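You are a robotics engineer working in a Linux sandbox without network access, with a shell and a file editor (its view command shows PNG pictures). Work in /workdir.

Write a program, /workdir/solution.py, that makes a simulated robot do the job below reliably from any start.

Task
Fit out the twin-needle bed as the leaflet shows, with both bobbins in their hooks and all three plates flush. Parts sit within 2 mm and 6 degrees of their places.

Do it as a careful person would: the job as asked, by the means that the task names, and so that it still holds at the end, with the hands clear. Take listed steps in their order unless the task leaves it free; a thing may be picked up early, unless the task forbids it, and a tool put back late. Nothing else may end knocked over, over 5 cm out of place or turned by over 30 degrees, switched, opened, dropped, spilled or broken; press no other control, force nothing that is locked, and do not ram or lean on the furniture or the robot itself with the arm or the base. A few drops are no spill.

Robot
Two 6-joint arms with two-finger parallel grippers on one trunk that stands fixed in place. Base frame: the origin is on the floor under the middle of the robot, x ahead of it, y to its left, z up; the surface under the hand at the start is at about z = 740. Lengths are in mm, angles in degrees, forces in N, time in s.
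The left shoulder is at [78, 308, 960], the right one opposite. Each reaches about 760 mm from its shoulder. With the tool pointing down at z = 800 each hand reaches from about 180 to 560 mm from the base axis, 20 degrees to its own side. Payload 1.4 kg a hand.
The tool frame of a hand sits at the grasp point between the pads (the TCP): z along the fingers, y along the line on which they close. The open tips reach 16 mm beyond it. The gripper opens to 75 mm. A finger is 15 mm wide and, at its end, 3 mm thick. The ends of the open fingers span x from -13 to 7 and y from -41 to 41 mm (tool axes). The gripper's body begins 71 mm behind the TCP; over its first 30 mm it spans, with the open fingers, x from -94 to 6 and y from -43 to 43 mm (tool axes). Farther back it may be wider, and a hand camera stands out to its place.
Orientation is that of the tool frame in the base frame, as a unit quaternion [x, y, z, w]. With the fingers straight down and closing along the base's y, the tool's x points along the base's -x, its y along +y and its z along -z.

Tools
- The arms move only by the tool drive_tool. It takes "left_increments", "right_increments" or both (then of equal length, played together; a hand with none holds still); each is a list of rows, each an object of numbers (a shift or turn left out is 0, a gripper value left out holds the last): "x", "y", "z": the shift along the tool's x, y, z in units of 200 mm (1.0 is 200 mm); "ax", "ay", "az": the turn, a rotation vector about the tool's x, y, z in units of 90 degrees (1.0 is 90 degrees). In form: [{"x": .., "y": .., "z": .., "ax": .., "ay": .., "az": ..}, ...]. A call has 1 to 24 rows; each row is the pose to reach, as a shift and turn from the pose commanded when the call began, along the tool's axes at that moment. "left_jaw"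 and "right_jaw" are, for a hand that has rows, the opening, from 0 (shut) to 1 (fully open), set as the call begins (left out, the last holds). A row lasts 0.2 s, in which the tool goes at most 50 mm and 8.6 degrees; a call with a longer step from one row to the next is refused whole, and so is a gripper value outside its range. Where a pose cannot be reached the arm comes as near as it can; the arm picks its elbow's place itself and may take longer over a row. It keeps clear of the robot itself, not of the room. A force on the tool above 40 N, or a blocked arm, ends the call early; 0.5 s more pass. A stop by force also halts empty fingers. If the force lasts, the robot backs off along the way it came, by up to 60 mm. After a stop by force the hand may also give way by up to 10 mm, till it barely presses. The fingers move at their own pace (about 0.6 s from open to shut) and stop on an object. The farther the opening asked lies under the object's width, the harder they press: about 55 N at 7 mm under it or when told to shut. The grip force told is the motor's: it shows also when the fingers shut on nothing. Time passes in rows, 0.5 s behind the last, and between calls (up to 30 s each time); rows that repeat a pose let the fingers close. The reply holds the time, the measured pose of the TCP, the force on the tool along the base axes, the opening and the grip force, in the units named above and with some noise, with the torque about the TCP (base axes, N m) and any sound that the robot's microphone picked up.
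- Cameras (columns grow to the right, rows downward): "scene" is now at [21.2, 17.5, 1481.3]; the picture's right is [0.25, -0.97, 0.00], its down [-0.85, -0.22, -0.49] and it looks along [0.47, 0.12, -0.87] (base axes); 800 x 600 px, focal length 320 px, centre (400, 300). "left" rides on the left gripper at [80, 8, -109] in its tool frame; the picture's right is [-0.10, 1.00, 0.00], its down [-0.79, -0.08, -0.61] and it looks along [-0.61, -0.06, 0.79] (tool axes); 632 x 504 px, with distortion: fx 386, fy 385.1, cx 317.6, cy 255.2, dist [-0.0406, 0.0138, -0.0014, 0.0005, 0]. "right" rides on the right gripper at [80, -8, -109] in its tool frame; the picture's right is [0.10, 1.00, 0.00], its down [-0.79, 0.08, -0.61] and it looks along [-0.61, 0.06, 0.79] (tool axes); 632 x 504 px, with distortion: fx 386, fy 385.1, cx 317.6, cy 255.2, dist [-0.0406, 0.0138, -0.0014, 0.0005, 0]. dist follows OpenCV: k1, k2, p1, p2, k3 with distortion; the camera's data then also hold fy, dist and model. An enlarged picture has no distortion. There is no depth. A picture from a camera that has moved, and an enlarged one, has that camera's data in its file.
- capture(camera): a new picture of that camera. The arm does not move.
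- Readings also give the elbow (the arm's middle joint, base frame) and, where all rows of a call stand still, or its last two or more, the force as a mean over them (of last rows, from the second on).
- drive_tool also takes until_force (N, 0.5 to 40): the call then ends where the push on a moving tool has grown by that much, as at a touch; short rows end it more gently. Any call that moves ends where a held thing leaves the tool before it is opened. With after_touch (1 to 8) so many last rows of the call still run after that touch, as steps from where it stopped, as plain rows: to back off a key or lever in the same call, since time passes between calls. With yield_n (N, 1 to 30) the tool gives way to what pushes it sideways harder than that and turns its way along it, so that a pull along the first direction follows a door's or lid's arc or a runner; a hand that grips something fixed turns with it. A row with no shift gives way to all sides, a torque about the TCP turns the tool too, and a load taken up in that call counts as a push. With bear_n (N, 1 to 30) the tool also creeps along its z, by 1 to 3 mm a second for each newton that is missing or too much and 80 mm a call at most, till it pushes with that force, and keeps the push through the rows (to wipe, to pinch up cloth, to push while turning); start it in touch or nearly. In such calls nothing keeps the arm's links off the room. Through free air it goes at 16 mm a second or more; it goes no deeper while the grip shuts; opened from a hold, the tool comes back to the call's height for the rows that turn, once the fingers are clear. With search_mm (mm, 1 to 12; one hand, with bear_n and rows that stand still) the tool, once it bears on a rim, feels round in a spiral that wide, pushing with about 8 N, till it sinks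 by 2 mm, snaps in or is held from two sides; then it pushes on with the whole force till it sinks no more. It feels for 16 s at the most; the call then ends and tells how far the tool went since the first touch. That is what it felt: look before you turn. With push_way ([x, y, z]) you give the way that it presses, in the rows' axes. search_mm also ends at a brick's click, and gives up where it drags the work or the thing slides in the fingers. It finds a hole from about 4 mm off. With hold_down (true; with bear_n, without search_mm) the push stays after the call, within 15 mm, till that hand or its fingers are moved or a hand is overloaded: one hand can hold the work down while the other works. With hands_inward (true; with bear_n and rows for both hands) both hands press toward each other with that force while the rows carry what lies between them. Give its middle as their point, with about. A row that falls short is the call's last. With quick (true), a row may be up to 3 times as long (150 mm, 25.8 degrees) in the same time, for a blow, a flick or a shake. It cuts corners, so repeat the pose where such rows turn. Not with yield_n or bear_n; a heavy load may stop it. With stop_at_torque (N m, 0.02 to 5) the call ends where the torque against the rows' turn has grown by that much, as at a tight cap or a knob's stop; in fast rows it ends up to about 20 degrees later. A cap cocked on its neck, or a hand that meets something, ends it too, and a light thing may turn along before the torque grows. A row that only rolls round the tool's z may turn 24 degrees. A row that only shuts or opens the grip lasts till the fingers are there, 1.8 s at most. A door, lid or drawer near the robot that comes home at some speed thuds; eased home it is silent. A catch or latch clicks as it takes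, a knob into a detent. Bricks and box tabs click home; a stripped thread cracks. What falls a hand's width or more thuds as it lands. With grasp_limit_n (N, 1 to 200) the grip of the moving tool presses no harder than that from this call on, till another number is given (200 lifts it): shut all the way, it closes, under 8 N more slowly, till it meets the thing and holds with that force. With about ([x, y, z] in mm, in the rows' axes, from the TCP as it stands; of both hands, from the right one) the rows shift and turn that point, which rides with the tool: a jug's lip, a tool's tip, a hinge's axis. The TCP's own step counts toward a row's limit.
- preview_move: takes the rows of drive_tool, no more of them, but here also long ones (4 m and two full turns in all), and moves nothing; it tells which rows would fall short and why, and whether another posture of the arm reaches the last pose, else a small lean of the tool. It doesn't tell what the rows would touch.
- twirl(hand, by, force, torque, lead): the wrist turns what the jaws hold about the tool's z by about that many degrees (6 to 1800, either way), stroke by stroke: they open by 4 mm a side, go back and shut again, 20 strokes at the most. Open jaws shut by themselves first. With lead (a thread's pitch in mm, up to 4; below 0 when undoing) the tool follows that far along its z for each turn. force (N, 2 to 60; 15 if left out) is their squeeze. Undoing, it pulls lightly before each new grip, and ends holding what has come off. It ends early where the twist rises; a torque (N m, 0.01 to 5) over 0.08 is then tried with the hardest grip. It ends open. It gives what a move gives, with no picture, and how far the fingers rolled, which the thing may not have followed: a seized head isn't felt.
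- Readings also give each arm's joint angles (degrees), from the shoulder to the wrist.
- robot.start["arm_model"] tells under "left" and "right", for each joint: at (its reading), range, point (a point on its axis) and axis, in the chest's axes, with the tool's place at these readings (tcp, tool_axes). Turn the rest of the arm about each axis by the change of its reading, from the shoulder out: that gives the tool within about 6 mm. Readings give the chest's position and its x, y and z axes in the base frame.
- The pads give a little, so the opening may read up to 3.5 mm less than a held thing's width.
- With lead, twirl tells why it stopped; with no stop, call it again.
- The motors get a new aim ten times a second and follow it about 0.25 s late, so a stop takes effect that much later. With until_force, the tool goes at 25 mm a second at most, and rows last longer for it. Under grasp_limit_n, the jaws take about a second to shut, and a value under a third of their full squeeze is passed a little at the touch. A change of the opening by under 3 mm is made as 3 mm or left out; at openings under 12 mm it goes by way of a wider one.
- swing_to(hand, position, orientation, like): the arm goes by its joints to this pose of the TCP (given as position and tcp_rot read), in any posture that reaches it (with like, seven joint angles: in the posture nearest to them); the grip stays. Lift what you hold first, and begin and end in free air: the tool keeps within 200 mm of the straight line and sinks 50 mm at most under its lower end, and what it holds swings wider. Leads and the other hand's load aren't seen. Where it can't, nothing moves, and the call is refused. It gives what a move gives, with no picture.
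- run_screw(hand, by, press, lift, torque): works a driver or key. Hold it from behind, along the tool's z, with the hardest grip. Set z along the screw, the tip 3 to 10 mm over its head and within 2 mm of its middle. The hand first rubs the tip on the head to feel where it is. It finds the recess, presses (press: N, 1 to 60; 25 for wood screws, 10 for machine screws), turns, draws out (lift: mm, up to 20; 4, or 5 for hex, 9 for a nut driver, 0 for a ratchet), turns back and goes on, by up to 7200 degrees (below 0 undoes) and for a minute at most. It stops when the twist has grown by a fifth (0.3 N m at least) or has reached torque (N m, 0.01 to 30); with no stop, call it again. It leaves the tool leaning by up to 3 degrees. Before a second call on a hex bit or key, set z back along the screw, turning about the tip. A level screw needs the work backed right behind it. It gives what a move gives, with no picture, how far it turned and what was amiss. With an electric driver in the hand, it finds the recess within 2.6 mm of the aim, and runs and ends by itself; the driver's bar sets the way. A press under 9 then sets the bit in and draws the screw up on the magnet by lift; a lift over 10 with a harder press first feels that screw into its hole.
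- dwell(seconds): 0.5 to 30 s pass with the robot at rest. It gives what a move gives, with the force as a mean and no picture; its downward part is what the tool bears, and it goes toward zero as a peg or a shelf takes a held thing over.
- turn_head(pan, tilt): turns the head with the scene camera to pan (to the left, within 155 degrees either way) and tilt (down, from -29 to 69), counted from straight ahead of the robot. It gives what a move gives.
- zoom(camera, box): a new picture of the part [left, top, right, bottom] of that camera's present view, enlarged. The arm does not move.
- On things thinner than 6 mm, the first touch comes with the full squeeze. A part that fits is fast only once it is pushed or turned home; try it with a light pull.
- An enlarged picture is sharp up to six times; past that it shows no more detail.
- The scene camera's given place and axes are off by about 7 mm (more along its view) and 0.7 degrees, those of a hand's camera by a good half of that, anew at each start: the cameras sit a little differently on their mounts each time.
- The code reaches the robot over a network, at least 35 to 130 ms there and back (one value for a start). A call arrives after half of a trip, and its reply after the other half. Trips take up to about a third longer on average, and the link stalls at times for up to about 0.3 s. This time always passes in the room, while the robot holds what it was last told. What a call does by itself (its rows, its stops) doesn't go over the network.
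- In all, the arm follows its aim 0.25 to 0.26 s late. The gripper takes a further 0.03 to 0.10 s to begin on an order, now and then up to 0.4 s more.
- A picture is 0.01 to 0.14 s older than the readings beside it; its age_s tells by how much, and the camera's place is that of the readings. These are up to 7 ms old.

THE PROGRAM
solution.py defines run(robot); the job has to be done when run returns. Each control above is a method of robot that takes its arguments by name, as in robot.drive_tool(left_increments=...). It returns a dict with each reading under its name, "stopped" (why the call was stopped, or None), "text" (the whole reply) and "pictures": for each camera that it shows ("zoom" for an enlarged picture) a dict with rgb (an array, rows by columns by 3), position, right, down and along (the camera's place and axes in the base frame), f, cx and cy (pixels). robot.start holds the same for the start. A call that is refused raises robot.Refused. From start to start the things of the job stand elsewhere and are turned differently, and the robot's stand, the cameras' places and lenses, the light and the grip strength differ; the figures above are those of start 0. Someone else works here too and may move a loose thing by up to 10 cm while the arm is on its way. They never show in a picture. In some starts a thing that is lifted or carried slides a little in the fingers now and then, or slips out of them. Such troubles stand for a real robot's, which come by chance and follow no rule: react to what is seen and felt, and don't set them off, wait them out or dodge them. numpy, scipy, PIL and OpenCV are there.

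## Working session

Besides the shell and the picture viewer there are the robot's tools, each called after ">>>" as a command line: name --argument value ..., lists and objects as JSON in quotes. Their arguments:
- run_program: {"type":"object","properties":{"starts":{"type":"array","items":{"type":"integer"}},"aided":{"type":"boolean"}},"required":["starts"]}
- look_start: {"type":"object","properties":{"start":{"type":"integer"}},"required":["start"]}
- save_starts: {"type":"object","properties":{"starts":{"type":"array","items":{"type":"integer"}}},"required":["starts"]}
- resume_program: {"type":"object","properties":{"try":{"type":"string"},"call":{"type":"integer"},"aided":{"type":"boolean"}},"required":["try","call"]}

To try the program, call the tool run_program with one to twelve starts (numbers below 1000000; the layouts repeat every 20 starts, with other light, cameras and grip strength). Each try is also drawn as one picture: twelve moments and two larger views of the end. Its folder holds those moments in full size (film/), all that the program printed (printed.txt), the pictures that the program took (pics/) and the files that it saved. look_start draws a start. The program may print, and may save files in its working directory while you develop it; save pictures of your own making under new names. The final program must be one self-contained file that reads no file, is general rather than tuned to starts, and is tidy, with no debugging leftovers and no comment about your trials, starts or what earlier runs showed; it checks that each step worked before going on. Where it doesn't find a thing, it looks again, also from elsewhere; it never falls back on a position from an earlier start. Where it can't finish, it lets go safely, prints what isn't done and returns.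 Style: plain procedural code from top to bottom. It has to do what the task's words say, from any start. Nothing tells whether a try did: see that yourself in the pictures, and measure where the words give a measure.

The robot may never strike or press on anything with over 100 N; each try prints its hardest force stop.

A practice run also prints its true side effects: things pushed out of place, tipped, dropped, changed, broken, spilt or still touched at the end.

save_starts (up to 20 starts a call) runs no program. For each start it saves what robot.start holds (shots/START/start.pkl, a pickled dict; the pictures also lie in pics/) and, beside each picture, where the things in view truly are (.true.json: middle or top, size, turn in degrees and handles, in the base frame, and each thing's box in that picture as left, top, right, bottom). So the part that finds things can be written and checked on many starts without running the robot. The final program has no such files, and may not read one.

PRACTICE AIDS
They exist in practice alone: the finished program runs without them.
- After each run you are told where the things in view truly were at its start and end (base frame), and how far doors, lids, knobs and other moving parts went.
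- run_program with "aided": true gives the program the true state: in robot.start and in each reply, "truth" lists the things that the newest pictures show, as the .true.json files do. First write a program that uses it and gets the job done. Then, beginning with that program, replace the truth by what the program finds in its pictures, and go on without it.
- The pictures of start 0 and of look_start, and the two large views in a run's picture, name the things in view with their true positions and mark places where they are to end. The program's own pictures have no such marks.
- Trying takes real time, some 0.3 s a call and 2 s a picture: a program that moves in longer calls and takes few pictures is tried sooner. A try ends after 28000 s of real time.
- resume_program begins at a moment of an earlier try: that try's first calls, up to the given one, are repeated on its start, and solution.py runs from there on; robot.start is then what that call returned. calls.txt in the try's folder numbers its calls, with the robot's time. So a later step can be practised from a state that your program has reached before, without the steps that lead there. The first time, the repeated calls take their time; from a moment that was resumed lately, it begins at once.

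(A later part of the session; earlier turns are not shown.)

```bash
cd /workdir && sed -n 1,420p src/e_task.py
```

```text
# ---------------------------------------------------------------- looking

def zoom_on(robot, camera, lens, point, span):
    """An enlarged view about so many mm wide around the point; the lens is the camera's whole view."""
    size = np.array(lens['image'].shape[1::-1])
    half = size / 2 * min(1, span * scale_at(lens, level(point)) / size[0])
    middle = np.clip(project(lens, np.array(point, float)), half, size - half)
    corners = np.round(np.append(middle - half, middle + half)).astype(int).tolist()
    return view_of(robot.zoom(camera=camera, box=corners)['pictures']['zoom'])


def look(arm, point, span):
    """A hand's view around the point; it also tells how the arm has crept since its last readings."""
    view = zoom_on(arm['robot'], arm['hand'], dict(arm['lens'], pose=tool(arm) @ arm['mount']), point, span)
    arm['read'] = arm['backlash'] @ view['pose'] @ arm['tool_in_camera']
    return dict(view, pose=tool(arm) @ arm['mount'])


def fingers(arm):
    return finger_shape(arm['width'])['solids'], tool(arm), 1.0


def close_up(arm, part, place, extra=0):
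    return look(arm, apply(place, 5 * Z), 36 + 1.5 * part['radius'] + extra)


def bed_and_parts(job):
    return [(model['solids'], place, 0) for model, place in [(BED, job['bed']), *job['fitted'].values()]]


def over_bed(job, place, margin=0):
    return (abs((inverse(job['bed']) @ place)[:2, 3]) < np.add([80, 125], margin)).all()


def survey(job):
    """Takes a view of the whole table with the head camera."""
    robot = job['robot']
    for arm in job['arms']:
        park(arm)
    lens = view_of(robot.capture(camera='scene')['pictures']['scene'])
    views = [zoom_on(robot, 'scene', lens, [x, y, TABLE], 480) for x in (340, 600) for y in (-270, 70, 410)]
    view = from_above(views, [480, 75, TABLE], [600, 1150], 1.6)
    job['view'] = dict(view, pose=job['levelling'] @ view['pose'])


def find_bed(job):
    """Finds the bed, and from it how the head camera errs; tells whether it was seen."""
    for pan, tilt in ((0, 58), (14, 52), (-14, 64)):
        job['robot'].turn_head(pan=pan, tilt=tilt)
        survey(job)
        view = job['view']
        guesses = [level([x, y, BED_TOP], yaw)
                   for x in (450, 620) for y in (-70, 100, 270) for yaw in np.arange(-9, 10, 1.5)]
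        support, bed = best(fit(view, BED, guess, guess, [20, 20, 20, 2, 2, 3], reach=4)
                            for guess in slide(view, BED, guesses, 90)[:5])
        if support > 0.3:
            sight = bed[:3, 3] - view['pose'][:3, 3]
            job['bed'] = level(bed[:3, 3] + sight * (BED_TOP - bed[2, 3]) / sight[2], yaw_of(bed))
            job['levelling'] = job['bed'] @ inverse(bed)
            return True
    return False


def colour_fits(view, part, frame):
    spots = np.outer(np.linspace(-6, 6, 5), X)
    if part is BOBBIN:
        toward = unit(apply(inverse(frame), view['pose'][:3, 3]) * [1, 1, 0])
        spots = 12 * toward + 5 * Z + np.outer(np.linspace(-4, 4, 5), np.cross(Z, toward))
    elif part is PLATE:
        spots = np.array([[x, y, 2] for x in (-29, 29) for y in (-10, 0, 10)])
    else:
        spots += (11 if part is COVER else 5) * Z
    red, green, blue = np.median(sample(view, project(view, apply(frame, spots))[None])[0], 0)
    if part is BOBBIN:
        return red > 2.2 * blue
    if part is PLATE:
        return red > 1.25 * blue or green > 235
    if part is GUIDE:
        return blue > 1.2 * red
    return (green < 170 or part is COVER and tilt_of(frame) > 120) and 0.8 * red < blue < 1.45 * red


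def could_be(job, part, view, place):
    """Whether a loose part may lie in this pose: of the right colour, within the work, and not one already fitted."""
    taken = any(other is part and length((seat - place)[:2, 3]) < 8 for other, seat in job['fitted'].values())
    return not taken and TABLE - 20 < lowest(part, place) < BED_TOP + 15 and colour_fits(view, part, place)


def by_its_teeth(view, place):
    """The feed dog's outline is alike either way up; from near, its teeth show as a ripple on one face."""
    ways = [place, place @ pose(turn(180 * X), 9.25 * Z)]
    if scale_at(view, place) < NEAR:
        return min(ways, key=tilt_of)
    averted, facing = sorted(ways, key=lambda way: apply(inverse(way), view['pose'][:3, 3])[2])
    lines = [[[x, y, 9.7] for x in TOOTH * np.linspace(-6, 6, 121)] for y in (-6, -5, -4, 4, 5, 6)]
    shades = sample(view, project(view, apply(facing, lines))).mean(2)
    power = (abs(np.fft.rfft(np.diff(shades))) ** 2).sum(0)
    return facing if power[[12, 24]].max() > 7 * np.median(power[8:29]) else averted


def likeliest(job, part, view, fits, blockers):
    """The fit with the most edges borne out among those that could be the part; its support is 0 if none could."""
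    fits = [(support * could_be(job, part, view, place), place) for support, place in fits]
    support, place = max(fits, key=lambda found: (found[0] > 0, evidence(view, part, found, blockers)))
    return support, by_its_teeth(view, place) if part is DOG else place


def locate_tumbled(job, part, view, outlines, spot, distance, blockers):
    """Searches the outlines, seen from above, for the part lying any way up near the spot, and fits it in the view."""
    random = np.random.default_rng(0)
    turns = [turn(random.uniform(0, 360) * Z) @ turn(random.normal(size=3) * tilt) @ turn(roll * X)
             for roll in (0, 0, 90, -90, 180) for tilt in (0, 10, 20, 30) for _ in range(120)]
    starts = slide(outlines, part, [pose(rotation, spot) @ level(-5 * Z) for rotation in turns], distance)[:1500]
    starts.sort(key=lambda start: not could_be(job, part, view, start))
    fits = [fit(view, part, start, start, [6, 6, 6, 8, 8, 8], blockers) for start in starts[:30]]
    middle = level(part['edges'][:, 2].mean() * Z)
    pivot = likeliest(job, part, view, fits, blockers)[1] @ middle
    fits += [locate(view, part, pivot @ pose(turn(flip), 0) @ inverse(middle), [4, 4, 4, 5, 5, 5], blockers)
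             for flip in (0 * X, 180 * X, 180 * Y, 180 * Z, 90 * X, -90 * X)]
    return likeliest(job, part, view, fits, blockers)


def find_upright(job, part, view, spots):
    """The poses of the parts of this kind that stand upright near the spots, off the bed."""
    starts, places = [], []
    guesses = [level(spot, yaw) for spot in spots for yaw in range(0, part['period'], 6)]
    for guess in slide(view, part, guesses, 80)[:400]:
        if len(starts) < 12 and sum(length(guess[:3, 3] - other[:3, 3]) < 15 for other in starts) < 3:
            on_bed = over_bed(job, level(on_plane(view, project(view, guess[:3, 3]), BED_TOP)))
            starts += untried(job, [guess]) if colour_fits(view, part, guess) and not on_bed else []
    for support, frame in sorted((fit(view, part, start, start, [20, 20, 6, 2, 2, 10]) for start in starts),
                                 key=lambda found: -found[0]):
        if support > (0.48 if places else 0.38) and all(length((frame - other)[:3, 3]) > 24 for other in places):
            places.append(level(frame[:3, 3], yaw_of(frame)))
    return places


def around_bed(job):
    return [apply(job['bed'], [x, y, TABLE + 12 - BED_TOP]) for x in (-280, -130, 20) for y in range(-400, 360, 150)]


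def find_by_hand(job, part):
    """Looks over the table with the hands' cameras until an upright part of this kind shows."""
    for spot in around_bed(job):
        arm = min(job['arms'], key=lambda arm: length(spot - shoulder(arm['hand'])))
        hover = level(spot, bearing(arm['hand'], level(spot))) @ pose(attitude(0, -10), [-60, 0, 160])
        if strain(job, arm, hover, 75) < 100:
            move_over(job, arm, hover, 75)
            places = find_upright(job, part, from_above([look(arm, spot, 330)], spot, [260, 260], 2), [spot])
            if places:
                return places
    return []


def find_moved(job, part, before):
    """The poses, likeliest first, of a part that lies where the table has changed since the view before."""
    view, found = job['view'], []
    change = np.log((view['image'] + 25) / (before['image'] + 25))
    changed = length(cv2.GaussianBlur(change - np.median(change, (0, 1)), (0, 0), 1.5)) > 0.25
    changed = cv2.dilate(cv2.erode(changed.astype(np.uint8), np.ones((6, 6))), np.ones((15, 15)))
    _, _, sizes, middles = cv2.connectedComponentsWithStats(changed)
    outlines = dict(view, image=view['image'] - before['image'])
    for pixel in middles[np.argsort(-sizes[:, cv2.CC_STAT_AREA])[1:7]]:
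        high = level(on_plane(view, pixel, BED_TOP - 4))
        spot = high[:3, 3] if over_bed(job, high) else on_plane(view, pixel, TABLE + 12)
        if -430 < spot[1] - job['bed'][1, 3] < 430:
            found.append(locate_tumbled(job, part, view, outlines, spot, part['radius'], bed_and_parts(job)))
    found.sort(key=lambda one: -evidence(view, part, one, bed_and_parts(job)))
    return [place for support, place in found if support > 0.33]


def untried(job, places):
    return [place for place in places if all(length((place - other)[:2, 3]) > 12 for other in job['empty'])]


def search(job, part, before, last_seen):
    """Where to look next for a lost part: where the table has changed, where it was last, then anywhere."""
    survey(job)
    return (untried(job, find_moved(job, part, before) + last_seen)[:1]
            or find_upright(job, part, job['view'], around_bed(job)) or find_by_hand(job, part))


def see_bed(job, arm, point, blockers=(), afresh=False):
    """Fits the bed in a hand's view around the point and corrects the arm by it; tells whether it was seen."""
    bed, view = job['bed'], look(arm, point, 300 if afresh else 180)
    blockers = [*blockers, fingers(arm), *bed_and_parts(job)[1:]]
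    spread, count = ([7, 7, 7, 2, 2, 2], 200) if afresh else ([3, 3, 3, 0.7, 0.7, 0.7], 40)
    support, seen = locate(view, BED, bed, spread, blockers, count)
    support, seen = locate(view, BED, seen, [3, 3, 2, 0.7, 0.7, 0.7], blockers, count // 3)
    if support > 0.4:
        anchor(arm, seen, bed)
    return support > 0.4


def see_held(arm, part, held):
    """The held part's pose in the tool from a close view, or None if it is not seen there."""
    expected = tool(arm) @ held
    view = close_up(arm, part, expected)
    support, seen = locate(view, part, expected, [1.5, 1.5, 1.5, 2, 2, 2], [fingers(arm)])
    if support < 0.42:
        support, seen = best([(support, seen), locate(view, part, expected, [4, 4, 4, 6, 6, 6], [fingers(arm)], 400)])
    return inverse(tool(arm)) @ seen if support > 0.3 else None


def calibrate(job, arm):
    """Finds from the fingers where the hand's camera truly sits, and from the bed how the arm errs."""
    facing = level(job['bed'][:3, 3], bearing(arm['hand'], job['bed']))
    distance = length((facing[:3, 3] - shoulder(arm['hand']))[:2])
    for back, aside, lean in ((75, 0, 26), (110, 40, 24), (60, -40, 30)):
        move_over(job, arm, facing @ pose(attitude(0, lean), [-max(back, distance - 540), aside, 70]), 75)
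        view = look(arm, tool(arm)[:3, 3], 170)
        support, seen = locate(view, finger_shape(arm['width']), tool(arm), [4, 4, 4, 0.4, 0.4, 0.4])
        if support > 0.5:
            arm['mount'] = inverse(seen) @ tool(arm) @ arm['mount']
            if see_bed(job, arm, job['bed'][:3, 3], afresh=True):
                return True
    return False


# ---------------------------------------------------------------- planning

def grasp_in(grip, lean):
    """The part's pose in the tool that holds it by this grip, leaning so far."""
    return inverse(grip @ pose(attitude(0, lean), -attitude(0, lean) @ [2.5, 0, 15.5]))


def hand_points(opening):
    """Points on the outside of the fingers and the gripper's body, in tool axes."""
    half = [[x, opening / 2 + y, z] for back, y, z in ((-5, 3, 16), (-14, 5, 4), (-23, 7, -8), (-41, 17, -34))
            for x in (7, (7 + back) / 2, back)] + [[8, 70, -56], [-94, 70, -71]]
    return np.vstack([half, np.multiply(half, [1, -1, 1])])


def strain(job, arm, frame, opening):
    """How awkward this tool pose is for the arm; infinite where it cannot be had."""
    lean, roll = np.degrees(np.arcsin(-frame[2, :2].clip(-1, 1)))
    if frame[2, 2] > -0.5 or lean < -34:
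        return np.inf
    for height in (40, 0):
        joints = joints_for(arm['hand'], as_read(arm, shifted(frame, height * Z)))
        if (joints < LOWEST + 8).any() or (joints > HIGHEST - 8).any():
            return np.inf
    points = apply(inverse(job['bed']) @ frame, np.vstack([arm['mount'][:3, 3], hand_points(opening)]))
    room = clearance(points, BED['solids'])
    if room[0] < 26 or points[0, 2] < TABLE + 40 - BED_TOP or points[1:, 2].min() < frame[2, 3] - BED_TOP - 36:
        return np.inf
    misses = sum((length(difference(frame, other).reshape(2, 3)) < [20, 25]).all() for other in job['missed'])
    return (60 * misses + max(0, 58 - joints[2]) ** 2 / 16 + max(0, 40 - joints[2]) ** 2 / 2 + 0.2 * abs(joints[4])
            + 0.03 * abs(joints[5]) + abs(roll) + abs(lean - 14) / 2 + max(0, lean - 30) ** 2 / 8
            + 6 * (1 - room[1:]).clip(0).sum())


def ways_round(part, place):
    """The poses in which the part looks as it does in this one."""
    ways = [place @ level(0, yaw) for yaw in range(0, 360, part['period'])]
    if part is BOBBIN or part is PLATE:
        ways += [way @ pose(turn(180 * X), part['edges'][:, 2].max().round() * Z) for way in ways]
    return ways


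def easiest(job, arm, part, place, held, width):
    """The least strain over the ways round of the part, and that pose of it."""
    return min(((strain(job, arm, way @ inverse(held), width + 7), way) for way in ways_round(part, place)),
               key=lambda way: way[0])


def plan_carry(job, part, source, seat):
    """The easiest way for one hand to bring the part from the source into its seat."""
    plans = []
    for arm in job['arms']:
        for width, grip in part['grips']:
            for lean in range(14, 47, 4):
                held = grasp_in(grip, lean)
                first, start = easiest(job, arm, part, source, held, width)
                second, end = easiest(job, arm, part, seat, held, width)
                plans.append(dict(cost=first + second, arm=arm, width=width, held=held, source=start, target=end,
                                  direct=True))
    return min(plans, key=lambda plan: plan['cost'])


def free_spot(job):
    """A bare place on the table before the bed that both hands reach."""
    view = job['view']
    spots = np.array([[x, y, TABLE] for x in range(310, int(job['bed'][0, 3]) - 140, 10) for y in range(-120, 200, 10)])
    smooth = cv2.GaussianBlur(view['image'], (0, 0), 2) + 1
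    tint = smooth / smooth.sum(2, keepdims=True)
    columns, rows = project(view, spots).astype(int).T
    bare = length(tint - np.median(tint[rows, columns], 0)) < 0.03
    room = cv2.distanceTransform(bare.astype(np.uint8), cv2.DIST_L2, 5)[rows, columns] / scale_at(view, level(spots[0]))
    return spots[np.argmax(room.clip(0, 70) - 0.1 * length(spots[:, :2] - [370, 20]))]


def plan_set_down(job, part, source, seat):
    """The best way to set the part down on the table, for the other hand or to bring it upright."""
    onward = [plan_carry(job, part, level(job['spot'], yaw), seat)['cost'] for yaw in range(0, part['period'], 15)]
    capsized = part is COVER and tilt_of(source) > 120
    plan = {'cost': np.inf}
    for arm in job['arms']:
        ends = [pose(attitude(heading, lean), job['spot'] + (46 if capsized else 18) * Z)
                for heading in range(-135, 136, 15) for lean in (-30, -10, 14, 22, 30, 38, 59)]
        ends = [(effort, end) for end in ends for effort in [strain(job, arm, end, 50)] if effort < np.inf]
        for width, grip in EDGE_GRIPS if capsized else part['grips'] + part['spare_grips']:
            for lean in range(-178, 180, 8):
                held = grasp_in(grip, lean)
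                first, start = easiest(job, arm, part, source, held, width)
                for effort, end in ends if first < np.inf else []:
                    lying = end @ held
                    quarters, rest = round(tilt_of(lying) / 90), abs(wrap(tilt_of(lying), 90))
                    if rest > 27 or (quarters == 1 and abs(lying[2, 1]) < 0.8):
                        continue
                    if capsized:
                        later = 20 * (tilt_of(lying) + lying[2, 3] - TABLE)
                    elif quarters:
                        later = 400 * quarters + 60 * lying[0, 2]
                    else:
                        later = onward[round(yaw_of(lying) / 15) % len(onward)]
                    cost = first + effort / 2 + rest + later + 15
                    if cost < plan['cost']:
                        plan = dict(cost=cost, arm=arm, width=width, held=held, source=start, direct=False,
                                    target=pose(lying[:3, :3], job['spot']))
    return plan


def plan_move(job, part, places, seat):
    plan = min((plan_carry(job, part, place, seat) for place in places), key=lambda plan: plan['cost'])
    others = [plan_set_down(job, part, place, seat) for place in places if plan['cost'] > 60]
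    return min([plan] + others, key=lambda plan: plan['cost'])


# ---------------------------------------------------------------- handling

def move_over(job, arm, goal, opening=None):
    """Lifts the empty hand clear of everything, crosses to the goal and comes down to it."""
    for other in job['arms']:
        if other is not arm:
            park(other)
    here = tool(arm)
    height = max(BED_TOP + 50, goal[2, 3])
    return travel(arm, [shifted(here, max(0, height - here[2, 3]) * Z), shifted(goal, (height - goal[2, 3]) * Z), goal],
                  opening=opening)


def way_out(job, part, place):
    """Waypoints from over a place to the table before the bed, low and clear of the bed's opening."""
    x, y, z = (inverse(job['bed']) @ place)[:3, 3]
    front, low, high = -100 - part['radius'], TABLE + 44 - BED_TOP, 16 + 0.4 * part['radius']
    if over_bed(job, place) or z > -10:
        return [[x, y, high], [front, y, high], [front, y, low]]
    low = max(low, z + 14)
    if x > front and abs(y) > 125:
        return [[x, y, low], [front, np.sign(y) * (145 + part['radius']), low]]
    return [[x, y, low]]


def carry(job, arm, part, held, target):
    """Carries the held part to just over the target."""
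    here = tool(arm) @ held
    path = way_out(job, part, here) + way_out(job, part, target)[::-1]
    if over_bed(job, here) and over_bed(job, target):
        path = [path[0], path[-1]]
    frames = [pose((target if k else here)[:3, :3], point) for k, point in enumerate(apply(job['bed'], path))]
    goals = [shifted(frame, (frame[2, 3] - lowest(part, frame)) * Z) @ inverse(held) for frame in frames]
    return travel(arm, goals, 16)


def holding(plan):
    return abs(plan['arm']['width'] - plan['width'] + 1) < 4


def examine(job, part, plan, fallen):
    """Looks at the part from just over it; gives its pose, or None."""
    arm, place = plan['arm'], plan['source']
    hover = shifted(place @ inverse(plan['held']), (70 if fallen else 40) * Z)
    if over_bed(job, place):
        hover[2, 3] = max(hover[2, 3], BED_TOP + 45)
    move_over(job, arm, hover, 75)
    if over_bed(job, place) and not see_bed(job, arm, place[:3, 3], [(part['solids'], place, 2)], afresh=True):
        return None
    view, blockers = close_up(arm, part, place, 100 if fallen else 70), [fingers(arm)] + bed_and_parts(job)
    support, seen = locate(view, part, place, [9, 9, 7, 2.5, 2.5, 3], blockers, 150)
    if fallen:
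        spot = apply(place, 5 * Z)
        tumbled = locate_tumbled(job, part, view, from_above([view], spot, [200, 200], 3), spot, 45, blockers)
        support, seen = likeliest(job, part, view, [(support, seen), tumbled], blockers)
    return levelled(job, arm, seen) if support > 0.38 else None


def levelled(job, arm, seen):
    """A part that seems nearly level off the bed is level, and the arm is corrected by it."""
    if tilt_of(seen) > 4 or over_bed(job, seen):
        return seen
    place = level(seen[:3, 3], yaw_of(seen))
    anchor(arm, seen, place)
    return place


def let_go(arm, opening):
    set_jaws(arm, opening)
    travel(arm, [shifted(tool(arm), 22 * Z)], 3)


def pick(job, part, plan, fallen):
    """Grasps and lifts the part; gives its pose in the tool, or None."""
    arm, held, place = plan['arm'], plan['held'], plan['source']
    opening = plan['width'] + (10 if fallen or over_bed(job, place, 45) else 22)
    across = (place @ inverse(held))[:3, 1]
    up, tolerance = unit(Z - across * across[2]), np.array([1.6, 1.4, 1.1, 2.5, 2.5, 2.5])
    for height in (17, 2, 0, 0, 0):
        if height:
            travel(arm, [shifted(place @ inverse(held), height * up)], 4 + height / 4, opening)
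        if height < 3:
            settle(arm, held, place, tolerance)
        support, seen = locate(close_up(arm, part, place), part, place, [2, 2, 2, 1.5, 1.5, 1.5],
                               [fingers(arm)] + bed_and_parts(job))
        if support > 0.33:
            place = levelled(job, arm, seen)
        elif height > 3:
            return None
```

```bash
cd /workdir && sed -n 420,660p src/e_task.py
```

```text
            return None
        if miss(arm, held, place, tolerance) < 1.2:
            break
    if miss(arm, held, place, tolerance) < 3.5:
        if part is PLATE:
            sink(arm, held, 4)
        held = inverse(tool(arm)) @ place
        set_jaws(arm, 0, grasp_limit_n=FIRM_GRIP)
        held = see_held(arm, part, held) if holding(plan) else None
        if held is not None and travel(arm, [shifted(tool(arm), 12 * Z)], 4) and holding(plan):
            return held
    job['missed'].append(plan['source'] @ inverse(plan['held']))
    let_go(arm, opening)
    return None


def put_down(job, part, plan, held):
    """Leaves the held part on the table, unless it is lost on the way; gives where, if it was set down upright.

    A cover that comes down on its edge is tipped over onto its underside.
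    """
    arm, target = plan['arm'], pose(plan['target'][:3, :3], job['spot'])
    if carry(job, arm, part, held, target):
        travel(arm, [shifted(tool(arm), -28 * Z)], 6)
    for _ in range(12):
        if not holding(plan):
            return None
        height = tool(arm)[2, 3]
        sink(arm, held, 9)
        if height - tool(arm)[2, 3] < 4:
            break
    place = tool(arm) @ held
    if part is COVER and tilt_of(place) > 60:
        set_jaws(arm, 0, grasp_limit_n=LIGHT_GRIP)
        travel(arm, [shifted(tool(arm), -out * place[:3, 2] * [1, 1, 0] - 18 * Z) for out in (0, 45)], 4)
    let_go(arm, plan['width'] + 20)
    return level([*place[:2, 3], TABLE], yaw_of(place)) if tilt_of(place) < 12 else None


def watch(job, part, plan, held, afresh=False):
    """Sees both the held part and the bed; gives the part's pose in the tool, or None.

    A picture tells a part's distance least well, so that is kept unless the part has slid.
    """
    arm = plan['arm']
    seen = see_held(arm, part, held) if holding(plan) else None
    if seen is None:
        return None
    eye = arm['mount'][:3, 3]
    kept = pose(seen[:3, :3], eye + unit(seen[:3, 3] - eye) * length(held[:3, 3] - eye))
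    held = kept if length(kept[:3, 3] - held[:3, 3]) < 0.7 and not afresh else seen
    here = tool(arm) @ held
    return held if see_bed(job, arm, here[:3, 3], [(part['solids'], here, 1.5)], afresh) else None


def standing_out(arm, part, place, seat):
    """How far the part's highest point lies over its seat, allowing for doubt about its distance."""
    sight = unit((place - tool(arm) @ arm['mount'])[:3, 3])
    doubt = 0.8 * part['depth'] - 1.5
    place = shifted(place, sight * np.clip((seat - place)[:2, 3] @ sight[:2] / (1 - sight[2] ** 2), -doubt, doubt))
    gaps = apply(place, part['edges'][:, :3]) - apply(seat, part['edges'][:, :3])
    return abs(gaps[:, 2]).max() if length(gaps[:, :2].mean(0)) < 1.6 else np.inf


def line_up(job, part, plan, held, entry):
    """Steers the held part to just over the entry; gives its pose in the tool, or None."""
    arm, tolerance = plan['arm'], [1.0 if part['depth'] < 5 else 0.45, 0.4, 1.3, *part['slack']]
    arc = levers(arm, held)[:3, 1]
    goal = shifted(entry, 2.8 * arc / arc[2])
    for attempt in range(5):
        over = (tool(arm) @ held - goal)[2, 3]
        if over < -2:
            sink(arm, held, over - 1)
        settle(arm, held, goal, tolerance)
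        held = watch(job, part, plan, held)
        if held is None or miss(arm, held, goal, tolerance) < 1.1 + 0.15 * attempt:
            break
    return held


def slide_home(job, part, plan, held, corner):
    """Pushes a plate toward its lower edge, gripped so lightly that it can tip flat; answers like ease_home."""
    arm, seat, way = plan['arm'], plan['target'], corner
    set_jaws(arm, 0, grasp_limit_n=LIGHT_GRIP)
    for force in (2.2, 2.8, 3.4):
        wiggle(arm, held, force * way - (1.2 + force / 2) * Z)
        held = watch(job, part, plan, held)
        if held is None:
            break
        place = tool(arm) @ held
        if standing_out(arm, part, place, seat) < 0.55 * part['depth']:
            return True, held
        gap = (seat - place)[:3, 3]
        if length(gap[:2]) > 5:
            break
        way = np.array([1 if place[0, 2] > 0 else -0.6, 0.5 * np.sign(gap[1]) if abs(gap[1]) > 0.4 else 0, 0])
    set_jaws(arm, 0, grasp_limit_n=FIRM_GRIP)
    return False, held


def ease_home(job, part, plan, held):
    """Works a part down over its pins; tells whether it went, and gives its pose in the tool.

    A part that stays on top of its pins is known to be at their height, which tells its distance.
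    """
    arm, seat = plan['arm'], plan['target']
    for force in (1.0, 1.6, 0):
        held = watch(job, part, plan, held)
        if held is None or standing_out(arm, part, tool(arm) @ held, seat) < 0.55 * part['depth']:
            return held is not None, held
        sight, over = (held - arm['mount'])[:3, 3], (tool(arm) @ held - seat)[2, 3] - part['depth']
        landed = shifted(held, -sight * (over > -2.5) * np.clip(over, -0.8, 1.2) / (tool(arm)[2, :3] @ sight))
        gap = min(((seat - tool(arm) @ guess)[:3, 3] * [1, 1, 0] for guess in (held, landed)), key=length)
        if not force or length(gap) > 1:
            return False, landed
        wiggle(arm, held, force * unit(gap) - (1.2 + force) * Z)


def insert(job, part, plan, held):
    """Brings the held part into its seat, a plate with one far corner first; tells whether it went in."""
    arm, seat, flat = plan['arm'], plan['target'], part is PLATE or part is COVER
    corner, entry = job['bed'][:3, :3] @ [1, -0.4 * SIDES[arm['hand']], 0], shifted(seat, part['depth'] * Z)
    if flat:
        entry = pose(turn(np.cross(Z, 1.9 * corner)) @ seat[:3, :3], entry[:3, 3] - corner * [1.7, 0.6, 0] + 0.6 * Z)
    if not carry(job, arm, part, held, seat):
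        return False
    for attempt in range(5):
        held = watch(job, part, plan, held, afresh=not attempt)
        if held is None or attempt and strain(job, arm, entry @ inverse(held), plan['width']) > plan['cost'] + 100:
            return False
        near = (miss(arm, held, shifted(entry, 3 * Z), [5, 5, 6, 3, 3, 3]) < 1
                or travel(arm, [shifted(entry @ inverse(held), 7 * Z)], 4))
        held = line_up(job, part, plan, held, entry) if near and holding(plan) else None
        if held is None:
            return False
        sink(arm, held, (tool(arm) @ held)[2, 3] - seat[2, 3] + 1)
        home, held = slide_home(job, part, plan, held, corner) if flat else ease_home(job, part, plan, held)
        if home or held is None:
            return home
        sink(arm, held, min(0, lowest(part, tool(arm) @ held) - entry[2, 3] + 2) - 7)
    return False


def inspect(job, arm, part, seat):
    """Where the part lies that was let go at this seat, or None if it is not seen near it."""
    if not see_bed(job, arm, seat[:3, 3], [(part['solids'], seat, 0)]):
        return None
    view, blockers = close_up(arm, part, seat), [fingers(arm)] + bed_and_parts(job)
    home = locate(view, part, seat, [0.8, 0.8, 0.3, 0.3, 0.3, 1], blockers)
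    astray = locate(view, part, seat, [3, 3, 3, 3, 3, 3], blockers, 300)
    support, seen = home if home[0] > astray[0] - 0.09 else astray
    return seen if support > 0.35 else None


def approach(job, part, places, seat, fallen):
    """Brings a hand over one of the parts; gives a plan that rests on its own view of it, or None."""
    plan = first = plan_move(job, part, places, seat)
    if fallen and plan['cost'] == np.inf:
        plan = plan_move(job, part, [level(first['source'][:3, 3], yaw) for yaw in (0, 60, 120)], seat)
    for attempt in range(3):
        place = examine(job, part, plan, fallen and not attempt) if plan['cost'] < np.inf else None
        if place is None:
            break
        if length(difference(place, plan['source'])[3:]) < 7 and (attempt or not fallen):
            return dict(plan, source=place)
        plan = plan_move(job, part, [place], seat)
    job['empty'].append(first['source'])
    return None


def is_seated(arm, part, place, seat):
    return any(standing_out(arm, part, place, way) < 1.8 for way in ways_round(part, seat)
               if length(difference(way, place)[3:]) < 8)


def install(job, part, seat, again=False):
    """Fetches a part of this kind, or takes up again the one at the seat, and fits it; tells whether it sits."""
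    survey(job)
    job.update(spot=free_spot(job), empty=[], missed=[])
    before, last_seen, fallen = job['view'], [], again
    places = [seat] if again else find_upright(job, part, before, around_bed(job))
    for _ in range(14):
        if not places:
            places, fallen = search(job, part, before, last_seen), True
        plan = approach(job, part, places, seat, fallen) if places else None
        if plan is None:
            if not places:
                job['empty'] = []
            places = []
            continue
        arm, place = plan['arm'], None
        if is_seated(arm, part, plan['source'], seat):
            return True
        held = pick(job, part, plan, fallen)
        if held is not None and plan['direct'] and insert(job, part, plan, held):
            let_go(arm, plan['width'] + part['release'])
            place = inspect(job, arm, part, plan['target'])
            if place is not None and is_seated(arm, part, place, seat):
                return True
        elif held is not None and holding(plan):
            place = put_down(job, part, plan, held)
        below = tool(arm) @ plan['held']
        last_seen = [level([*below[:2, 3], BED_TOP - 5 if over_bed(job, below) else TABLE + 5], yaw_of(below))]
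        places = [] if place is None else [place]
        fallen, job['empty'] = False, []
    return False


def still_home(job, part, seat):
    support, seen = locate(job['view'], part, seat, [3, 3, 1, 1, 1, 3], bed_and_parts(job)[:1])
    return support > 0.42 and length((seen - seat)[:2, 3]) < 2.5


def fit_out(job):
    """Goes through the leaflet's steps in their order, then checks that the parts on top have stayed in place."""
    steps = [(name, part, job['bed'] @ seat) for name, (part, seat) in STEPS.items()]
    for name, part, seat in steps:
        if not install(job, part, seat):
            return
        job['fitted'][name] = part, seat
    survey(job)
    for name, part, seat in steps:
        if part is not BOBBIN and part is not DOG and not still_home(job, part, seat):
            del job['fitted'][name]
            if install(job, part, seat, again=True):
                job['fitted'][name] = part, seat


def run(robot):
    job = {'robot': robot, 'arms': [new_arm(robot, hand) for hand in SIDES], 'levelling': np.eye(4), 'fitted': {}}
    for arm in job['arms']:
        take_aim(arm)
    if find_bed(job) and all(calibrate(job, arm) for arm in job['arms']):
        fit_out(job)
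    else:
        print('The bed could not be made out.')
    for arm in job['arms']:
        park(arm)
    missing = [name for name in STEPS if name not in job['fitted']]
    print('Not fitted: ' + ', '.join(missing) if missing else 'The bed is fitted out.')
```

```bash
cd /workdir && cat src/b_models.py dev/tail.py; cat dev/sm.py dev/ed.py
```

```text
def block(low, high, rounding):
    """The solid core of a box with rounded edges."""
    return box(np.add(low, rounding / 2), np.subtract(high, rounding / 2))


def shape(edges, solids):
    return {'edges': np.vstack(edges), 'solids': solids}


def lowest(model, frame):
    return apply(frame, model['edges'][:, :3])[:, 2].min()


def bed_shape():
    """Origin in the middle of the opening, level with the top; x away from the robot."""
    edges = [straight([-80, -125, 0], [-80, 125, 0], Z, -X, LIGHTER), straight([70, -125, 0], [70, 125, 0], Z, X),
             straight([-70, -125, 0], [-70, 125, 0], Z, X, SEAM)]
    solids = [box([-29, -5.7, -30], [29, 5.7, -11])]
    for s in (1, -1):
        edges += [straight([-80, s * 125, 0], [70, s * 125, 0], Z, s * Y),
                  straight([-35, s * 79.4, 0], [35, s * 79.4, 0], Z, -s * Y, LIGHTER),
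                  straight([-29, s * 74.2, -4.1], [29, s * 74.2, -4.1], Z, -s * Y, LIGHTER),
                  straight([-29, s * 5.7, -11], [29, s * 5.7, -11], Z, s * Y, count=14),
                  circle([0, s * 52, -15.8], 16.7, count=20)]
        solids += [box([s * 35.6, -125, -56], [s * 80, 125, 0]), box([-36, s * 79.4, -56], [36, s * 125, 0]),
                   box([s * 29.1, -80, -56], [s * 40, 80, -4.1]), box([-36, s * 74.2, -56], [36, s * 90, -4.1]),
                   cylinder(0, s * 52, 16.7, -30, -19)]
        for t in (1, -1):
            for near, far in ((0, 17), (23, 77)):
                edges += [straight([s * 35.6, t * near, 0], [s * 35.6, t * far, 0], Z, -s * X, LIGHTER),
                          straight([s * 29.1, t * near, -4.1], [s * 29.1, t * far, -4.1], Z, -s * X, LIGHTER)]
            edges += [straight([s * 35.4, t * 80, 0], [s * 35.4, t * 125, 0], Z, X, SEAM),
                      straight([s * 29, t * 17.4, 0], [s * 35, t * 17.4, 0], Z, -t * Y, LIGHTER),
                      straight([s * 29, t * 22.4, 0], [s * 35, t * 22.4, 0], Z, t * Y, LIGHTER),
                      straight([s * 29, t * 17.4, 0], [s * 29, t * 22.4, 0], Z, -s * X, LIGHTER)]
            solids += [box([s * 29, t * 17.4, -5], [s * 40, t * 22.4, 0])]
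    return shape(edges, solids)


def bobbin_shape():
    """Like every part, it has its origin in its underside and x along its length."""
    edges = []
    for height, face in ((11, Z), (0, -Z)):
        edges += [circle(height * Z, 12.87, face, count=56), circle(height * Z, 3.1, face, hole=True, count=20),
                  circle(height * Z - face, 12.87, -face), circle(height * Z - face, 12.27, -face)]
    return shape(edges, [cylinder(0, 0, 12.3, 0, 11), cylinder(0, 0, 12.87, 10, 11), cylinder(0, 0, 12.87, 0, 1)])


def dog_shape():
    body = [-20, -7.05, 0], [20, 7.05, 9.25], 0.3
    holes = [circle([s * 13, 0, height], 2.42, face, LIGHTER, hole=True, rounding=0.26, count=20)
             for s in (1, -1) for height, face in ((9.25, Z), (0, -Z))]
    teeth = [straight([x + s * 0.55, t * 3.5, 10.2], [x + s * 0.55, t * 6.7, 10.2], Z, s * X, FINE, 0.3, count=1)
             for x in TOOTH * np.arange(-6.5, 7) for s in (1, -1) for t in (1, -1)]
    return shape([box_edges(*body, count=14)] + holes + teeth, [block(*body)])


def plate_shape():
    edges, solids = [box_edges([-34.6, -16.8, 0], [34.6, 16.8, 4], 0.3)], []
    for s in (1, -1):
        for height, face in ((4, Z), (0, -Z)):
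            edges += [straight([-23.4, s * 8.8, height], [23.4, s * 8.8, height], face, -s * Y),
                      straight([s * 23.4, -8.8, height], [s * 23.4, 8.8, height], face, -s * X)]
        solids += [box([-34.4, s * 8.9, 0.1], [34.4, s * 16.7, 3.9]),
                   box([s * 23.5, -16.7, 0.1], [s * 34.4, 16.7, 3.9])]
    return shape(edges, solids)


def cover_shape():
    sheet, handle = ([-34.6, -27.75, 0], [34.6, 27.75, 4], 0.6), ([-13, -6.1, 3.5], [13, 6.1, 16.2], 1.5)
    return shape([box_edges(*sheet), box_edges(*handle, count=8)], [block(*sheet), block(*handle)])


def guide_shape():
    body, fence = ([-26, -11, 0], [22.3, 11, 9], 0.5), ([22.3, -18, 0], [26.7, 18, 18], 0.5)
    holes = [circle([s * 14, 0, height], 3.1, face, hole=True, count=16)
             for s in (1, -1) for height, face in ((9, Z), (0, -Z))]
    return shape([box_edges(*body), box_edges(*fence)] + holes, [block(*body), block(*fence)])


def finger_shape(width):
    """The fingers' outline as the hand's camera sees it, and the gripper's solids, in tool axes."""
    lines = [([7, 3.1, 14], [7, 7, -8], Y, 16), ([7, 8.75, -14], [7, 17.1, -34], Y, 16),
             ([7, 1.1, 16], [7, 2.3, 16], Z, 3), ([-10.3, 0, 10], [-25.9, 0, -12], -Y, 10),
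             ([-30.6, 0, -20], [-41.4, 0, -35], -Y, 10)]
    edges, solids = [], [box([-94, -70, -200], [8, 70, -56])]
    for s in (1, -1):
        for start, end, outward, count in lines:
            start, end = (np.array([start, end]) + width / 2 * Y) * [1, s, 1]
            two = unit(np.cross(end - start, [0.6, 0, -0.8]))
            one = unit(np.cross(two, end - start))
            edges.append(straight(start, end, one, two * np.sign(two @ (outward * [1, s, 1])), DARKER, count=count))
        for taper, thickness in ((0.18, 5.6), (0.42, 2.9)):
            solids.append(np.array([[1, 0, 0, 7], [0, 0, 1, 16], [-0.82, 0, 0.58, 14.2], [0, -s, 0, -width / 2],
                                    [0, s, taper, width / 2 + thickness]]))
    return shape(edges, solids)


# A grip is the width and the pose of the fingertips' middle in the part, closing along y.  The
# period is the turn after which a part looks the same, the depth how far it enters its seat, the
# slack how far it may be turned as it enters, and the release how far the jaws may open there.
BED = bed_shape()
BOBBIN = dict(bobbin_shape(), period=15, radius=13, depth=8.3, slack=[2, 2, 10], release=5,
              grips=[(26, level(7 * Z))], spare_grips=[])
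DOG = dict(dog_shape(), period=180, radius=21, depth=7.3, slack=[1.5, 1.5, 0.7], release=18,
           grips=[(14, level(4.7 * Z))], spare_grips=[(40, level(4.7 * Z, 90)), (10, pose(turn(90 * X), 5 * Z))])
PLATE = dict(plate_shape(), period=180, radius=39, depth=4, slack=[1.1, 0.9, 0.35], release=14,
             grips=[(34, level([-12, 0, 3.5]))], spare_grips=[])
COVER = dict(cover_shape(), period=180, radius=45, depth=4, slack=[0.9, 0.9, 0.35], release=20,
             grips=[(12, level([-4, 0, 9]))], spare_grips=[(26, level(9 * Z, 90))])
GUIDE = dict(guide_shape(), period=360, radius=32, depth=7, slack=[1.5, 1.5, 0.8], release=16,
             grips=[(width, level(5 * Z, yaw)) for width, yaw in ((22, 0), (22, 180), (53, 90), (53, -90))],
             spare_grips=[])
EDGE_GRIPS = [(69, level([0, y, 6], 90)) for y in (-17, 17)]  # for a cover that lies on its handle

# The leaflet's steps: each part with its seat in the bed.
STEPS = {'left bobbin': (BOBBIN, level([0, 52, -19.2])),
         'right bobbin': (BOBBIN, level([0, -52, -19.2])),
         'feed dog': (DOG, level([0, 0, -10.6])),
         'throat plate': (PLATE, level([0, 0, -4])),
         'right hook cover': (COVER, level([0, -50.9, -4])),
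         'left hook cover': (COVER, level([0, 50.9, -4])),
         'edge guide': (GUIDE, level([-59, -50, 0], 90))}


# ======== development trace
import pickle, sys, traceback, time
np.set_printoptions(precision=2, suppress=True, linewidth=200)
_T = {'pic': -1, 'depth': 0, 'fits': [], 'lines': [], 'calls': 0, 'time': 0, 'moves': [], 'anchors': []}
def _say(*a): _T['lines'].append('%4d %5.0f ' % (_T['calls'], _T['time']) + ' '.join(str(x) for x in a))
def _wrap(name, before=None, after=None):
    f = globals()[name]
    def g(*a, **k):
        if before: before(*a, **k)
        r = f(*a, **k)
        if after: after(r, *a, **k)
        return r
    globals()[name] = g
for _m, _n in zip((BOBBIN, DOG, PLATE, COVER, GUIDE), ('bobbin', 'feed dog', 'throat plate', 'hook cover', 'edge guide')): _m['name'] = _n
def _name(m): return m.get('name', 'bed' if m is BED else 'fingers')
def _in(*a, **k): _T['depth'] += 1
def _rec(kind, r, view, model, expected, spread, blockers):
    _T['depth'] -= 1
    if _T['depth'] or 'pic' not in view: return
    _T['fits'].append(dict(pic=view['pic'], view={k: view[k] for k in ('f', 'centre', 'pose')}, model=_name(model), expected=expected, spread=spread, blockers=blockers, support=r[0], seen=r[1], by=sys._getframe(3).f_code.co_name))
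    _say('      #%d' % (len(_T['fits']) - 1), kind, _name(model), 'pic', view['pic'], 'sup %.2f' % r[0], difference(r[1], expected))
_wrap('fit', _in, lambda r, view, model, frame, expected, spread, blockers=(), *a, **k: _rec('fit', r, view, model, expected, spread, blockers))
_wrap('locate', _in, lambda r, view, model, expected, spread, blockers=(), *a, **k: _rec('loc', r, view, model, expected, spread, blockers))
_wrap('look', None, lambda r, *a: r.update(pic=_T['calls'] + 1))
_wrap('locate_tumbled', _in, lambda r, job, model, view, o, spot, d, blockers: _rec('tum', r, view, model, level(spot), [9] * 6, blockers))
def _anch(r, arm, *a):
    _T['anchors'].append((arm['hand'], arm['joints'], arm['read'], tool(arm), sys._getframe(2).f_code.co_name)); _say('      anchor', arm['error'][:3, 3], turn_of(arm['error']))
_wrap('anchor', None, _anch)
_wrap('miss', None, lambda r, arm, held, goal, tol: _say('    miss %.1f' % r, weighting(arm, held, np.ones(6)) @ difference(goal, tool(arm) @ held)))
_wrap('pulse', lambda arm, step: _T.update(q=arm['joints'], fr=arm['friction'].copy()), lambda r, arm, step: (_T['moves'].append((arm['hand'], _T['q'], step, arm['joints'] - _T['q'], _T['fr'])), _say('        pulse', step, arm['joints'] - _T['q'])))
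for _n in ('sink', 'wiggle'):
    _wrap(_n, lambda arm, *a: _T.update(t=tool(arm)), lambda r, arm, held, x, n=_n: _say('   ', n, np.round(x, 1), '->', difference(tool(arm), _T['t'])))
_wrap('travel', None, lambda r, arm, goals, *a, **k: _say('      travel', arm['hand'], goals[-1][:3, 3], 'off', difference(tool(arm), goals[-1]), 'w', arm['width']))
_wrap('set_jaws', None, lambda r, arm, o, **k: _say('    jaws', o, arm['width'], _T['grip']))
for _n in ('find_upright', 'find_moved'): _wrap(_n, None, lambda r, job, part, *a: _say(' found', part['name'], [(p[:3, 3].round().tolist(), round(yaw_of(p)), round(tilt_of(p))) for p in r]))
_T['surveys'] = []
def _surv(r, job):
    _say(' survey', len(_T['surveys'])); cv2.imwrite('survey%d.jpg' % len(_T['surveys']), job['view']['image'][:, :, ::-1].clip(0, 255).astype('u1'), [1, 97])
    _T['surveys'].append(dict(view={k: job['view'][k] for k in ('f', 'centre', 'pose')}, bed=job.get('bed'), fitted=len(job['fitted'])))
_wrap('survey', None, _surv)
DROPS, EDGE, SKIP = (), False, ()
_play, _carry = play, carry
def carry(job, arm, part, held, target):
    _T.setdefault('rng', np.random.default_rng(int(job['bed'][0, 3] * 1000)))
    _T['drop'] = part['name'].split()[-1] in DROPS and _T.get('dropped') != len(job['fitted']) and (over_bed(job, target) or not EDGE and _T['rng'].random() < .3)
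    if _T['drop']: _T['dropped'] = len(job['fitted']); _T['edge'] = job['bed'][0, 3] - _T['rng'].uniform(86, 100), held
    return _carry(job, arm, part, held, target)
def play(arm, commands, opening=None, **o):
    if not _T.get('drop'): return _play(arm, commands, opening, **o)
    _T['drop'] = False; k = _T['rng'].integers(1, len(commands) - 3)
    if EDGE:
        xs = np.array([(tool_at(arm['hand'], c) @ _T['edge'][1])[0, 3] + arm['error'][0, 3] for c in commands]); k = np.where(xs < _T['edge'][0])[0][-1]
        q = commands[k] + (commands[k + 1] - commands[k]) * (_T['edge'][0] - xs[k]) / (xs[k + 1] - xs[k]); commands = commands[:k] + [q] * 7; k += 3
    _play(arm, commands[:k]); _play(arm, commands[k:k + 3], arm['width'] + 20); _play(arm, [arm['joints']] * 4, 0)
    _say('!! TEST left the tool', tool(arm)[:3, 3]); return False
_wrap('pick', lambda job, part, plan, f: _say('  PICK', part['name'], plan['arm']['hand'], 'cost %.0f' % plan['cost'], 'lean %.0f' % (180 - tilt_of(plan['held'])), 'w', plan['width'], plan['source'][:3, 3].round(), round(yaw_of(plan['source'])), plan['target'][:3, 3].round(), round(yaw_of(plan['target'])), 'tilt', round(tilt_of(plan['source'])), round(tilt_of(plan['target']))),
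      lambda r, job, part, plan, f: _say('  picked', None if r is None else difference(inverse(plan['held']) @ r, np.eye(4))))
_wrap('insert', lambda job, part, plan, *a: _T.update(seat=plan['target']), lambda r, *a: _say('  inserted', r if np.ndim(r) == 0 else difference(r, _T['seat'])))
_wrap('watch', None, lambda r, job, part, plan, *a, **k: _say('    watch', None if r is None else difference(tool(plan['arm']) @ r, _T['seat'])))
_wrap('standing_out', None, lambda r, *a: _say('    out %.2f' % r))
_wrap('examine', None, lambda r, job, part, plan, *a: _say('  examined', plan['arm']['hand'], None if r is None else (r[:3, 3].round().tolist(), round(yaw_of(r)), round(tilt_of(r)))))
_wrap('inspect', None, lambda r, job, arm, part, seat, *a: _say('  inspect', None if r is None else difference(r, seat)))
_wrap('install', lambda job, part, seat, **k: _say('INSTALL', part['name']), lambda r, *a, **k: _say('installed', r))
_wrap('still_home', lambda job, *a: job['view'].update(pic=-1), lambda r, job, *a: (job['view'].pop('pic'), _say('still_home', r)))
_put = put_down
def put_down(job, part, plan, held):
    _T['flip'] = (part, held) if plan['width'] == 69 else None
    r = _put(job, part, plan, held); _T['flip'] = None
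    return r
def _lg(arm, o):
    if _T.get('flip'):
        part, held = _T['flip']; v = look(arm, tool(arm)[:3, 3], 200); P = pose(np.eye(3), [2.5, 0, 11])
        s, f = best(locate(v, part, tool(arm) @ P @ pose(turn(a * Y), 0) @ inverse(P) @ held, [4, 4, 4, 5, 3, 3], [fingers(arm)]) for a in range(-60, 61, 15))
        _say('!! TEST tilt before release %.0f (sup %.2f), unpivoted %.0f' % (tilt_of(f), s, tilt_of(tool(arm) @ held)))
_wrap('let_go', _lg)
CAP = 650
class _Spy:
    def __init__(s, robot): s.r = robot; s.start = robot.start; s.Refused = robot.Refused
    def __getattr__(s, n):
        def call(**k):
            if _T['calls'] > CAP: raise RuntimeError('CAP')
            r = getattr(s.r, n)(**k); _T['calls'] += 1; _T['grip'] = (r.get('left_gripper_force'), r.get('right_gripper_force')); _T['time'] = r.get('time', _T['time'])
            if r.get('stopped'): _say('!! STOPPED', n, r['stopped'])
            for l in r['text'].split('\n'):
                if 'sound' in l or 'hear' in l: _say('!!', l)
            return r
        return call
_run = run
def run(robot):
    t = time.time()
    for n in list(STEPS):
        if n.split()[-1] in SKIP: del STEPS[n]
    try: _run(_Spy(robot))
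    except Exception: _say(traceback.format_exc()); print(traceback.format_exc()[-60:])
    _say('wall %.0f cpu %.0f' % (time.time() - t, time.process_time()))
    open('trace.txt', 'w').write('\n'.join(_T['lines']) + '\n')
    pickle.dump({k: _T[k] for k in ('fits', 'moves', 'anchors', 'surveys')}, open('trace.pkl', 'wb'))
import sys,glob,re
for s in sys.argv[1:]:
    d=sorted(glob.glob(f'/workdir/runs/*_start{s}'))[-1];o=f'{s}:';last=0
    for l in open(d+'/trace.txt'):
        w=l.split()
        if 'INSTALL' in l: o+=f'\n  {w[0]} {w[-1][:3]} '
        elif 'PICK' in l: m=re.search(r'(left|right).*lean (\d+).*\[.* (\d+)\.\] .*tilt (\d+)',l);o+=f" {m[1][0].upper()}{m[2]}{'*' if m[3]=='740' else ''}{'t'+m[4] if int(m[4])>4 else ''}:"
        elif 'picked None' in l: o+='x'
        elif 'examined' in l and 'None' in l: o+=' e?'
        elif 'found' in l and l.strip().endswith('[]'): o+=' f?'
        elif ' sink ' in l and float(w[3])>4.01 and float(w[3])!=9: o+='s'
        elif ' wiggle ' in l: o+='w'
        elif 'watch None' in l: o+='?'
        elif 'inserted' in l: o+='+' if 'True' in l else '-'
        elif 'left the tool' in l: o+=f' DROP@{w[0]} '
        elif '!!' in l: o+=f' !!@{w[0]} '
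        elif 'Error' in l: o+=l
        elif 'wall' in l: o+=f'\n  end {w[0]} calls {w[1]}s '+' '.join(w[2:])
    print(o.replace('\n ',' |') if len(sys.argv)>5 else o)
import glob
def rep(old,new,n=1):
    hits=[(f,open(f).read()) for f in glob.glob('/workdir/src/*.py')+['/workdir/dev/tail.py']];c=sum(s.count(old) for f,s in hits)
    assert c==n or (n==0 and c),(c,old)
    for f,s in hits:
        if old in s: open(f,'w').write(s.replace(old,new))
def func(name,new):
    import re
    for f in glob.glob('/workdir/src/*.py'):
        s=open(f).read();m=re.search(r'^def '+name+r'\(.*?(?=\n\n\n|\n?\Z)',s,re.S|re.M)
        if m: open(f,'w').write((s[:m.start()]+new.strip('\n')+s[m.end():]).replace('\n\n\n\n\n\n','\n\n\n'));return
    assert 0,name
```

```bash
cd /workdir && ls runs | tail -30; ls runs/024_start54; head -5 runs/024_start54/calls.txt; grep -l "out of reach" runs/*/calls.txt runs/*/*.txt 2>/dev/null | sort -u | head; cat runs/028*/printed.txt | head -60
```

```text
023_start62
023_start66
023_start67
023_start68
023_start69
023_start70
023_start72
023_start73
024_start54
024_start55
024_start56
024_start57
024_start58
024_start59
024_start60
024_start61
024_start63
024_start64
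024_start65
024_start71
025_start56
025_start58
025_start60
025_start61
026_start56
026_start59
026_start62
027_start59
027_start62
028_start59
calls.txt
film
film.png
pics
printed.txt
solution.py
1 0.8 s swing_to
2 1.7 s swing_to
3 2.9 s turn_head
4 5.6 s drive_tool
5 6.4 s swing_to
runs/028_start59/printed.txt
every row is in reach ['stopped', 'text', 'every row is in reach', 'pictures']
left hand would fall short: row 1 (row 1: the arm would meet the robot's body; short by 70.0 mm and 9.0 degrees; no clear posture reaches the last pose from here; it does with the tool turned by [6.0, -12.0, 7.0] degrees about the base axes) ['stopped', 'text', 'left hand would fall short', 'pictures']
0 42 0 760 x 321 camera [188.   8. 787.] [-59.  34. 109.  13.  35. -51.]
0 42 0 800 x 324 camera [191.   8. 827.] [-58.  27. 107.  21.  35. -50.]
0 26 0 760 x 311 camera [191.   8. 823.] [-54.  35. 100.  29.  21. -51.]
0 14 0 760 x 292 camera [188.   8. 846.] [-52.  37.  94.  40.  11. -51.]
0 -30 0 760 x 183 camera [168.   8. 895.] [-51.  52.  81.  67. -23. -47.]
-60 14 0 760 x 230 camera [184.  94. 846.] [-60.  31. 106.  30.   0.  -0.]
-60 38 0 760 x 242 camera [184. 117. 796.] [-58.  24. 130. -11.  -1.   1.]
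-90 20 100 760 x 227 camera [234. 213. 835.] [-48.  16. 131.  18. -13.  40.]
-130 14 0 760 x 261 camera [334.  75. 846.] [-57.  35.  98.  43. -13.  73.]
0 14 300 760 x 292 camera [188. 308. 846.] [  0.  14. 134.  18.   0.   0.]
90 14 340 765 x 227 camera [219. 236. 851.] [ 14.   3. 145.  29.  14. -75.]
-90 14 300 765 x 227 camera [234. 404. 851.] [ -1.   2. 145.  32. -14.  89.]
time: 21.9
left_position: [271.4, 10.7, 846.7]
left_tcp_rot: [0.078, 0.932, -0.037, 0.353]
left_force: [0.1, -0.2, 2.2]
left_moment: [0.07, -0.02, 0.04]
left_width: 74.9
left_gripper_force: 0.1
left_joint angles: [63.7, 11.0, 0.0, 130.3, 10.5, 121.9, 45.9]
left_elbow: [91.0, 237.1, 1219.0]
left hand out of reach, approached as far as the arm can: row 2 (row 2: the arm would meet the robot's body; short by 14.0 mm and 0.0 degrees)
right_position: [310.7, -429.2, 965.0]
right_tcp_rot: [0.171, 0.97 None ['stopped', 'text', 'time', 'left_position', 'left_tcp_rot', 'left_force', 'left_moment', 'left_width', 'left_gripper_force', 'left_joint angles', 'left_elbow', 'left hand out of reach, approached as far as the arm can', 'right_position', 'right_tcp_rot', 'right_force', 'right_moment', 'right_width', 'right_gripper_force', 'right_joint angles', 'right_elbow', "left joints allow a turn about the tool's z of", 'chest position', 'chest axes', 'head pan, tilt', 'pictures']
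```

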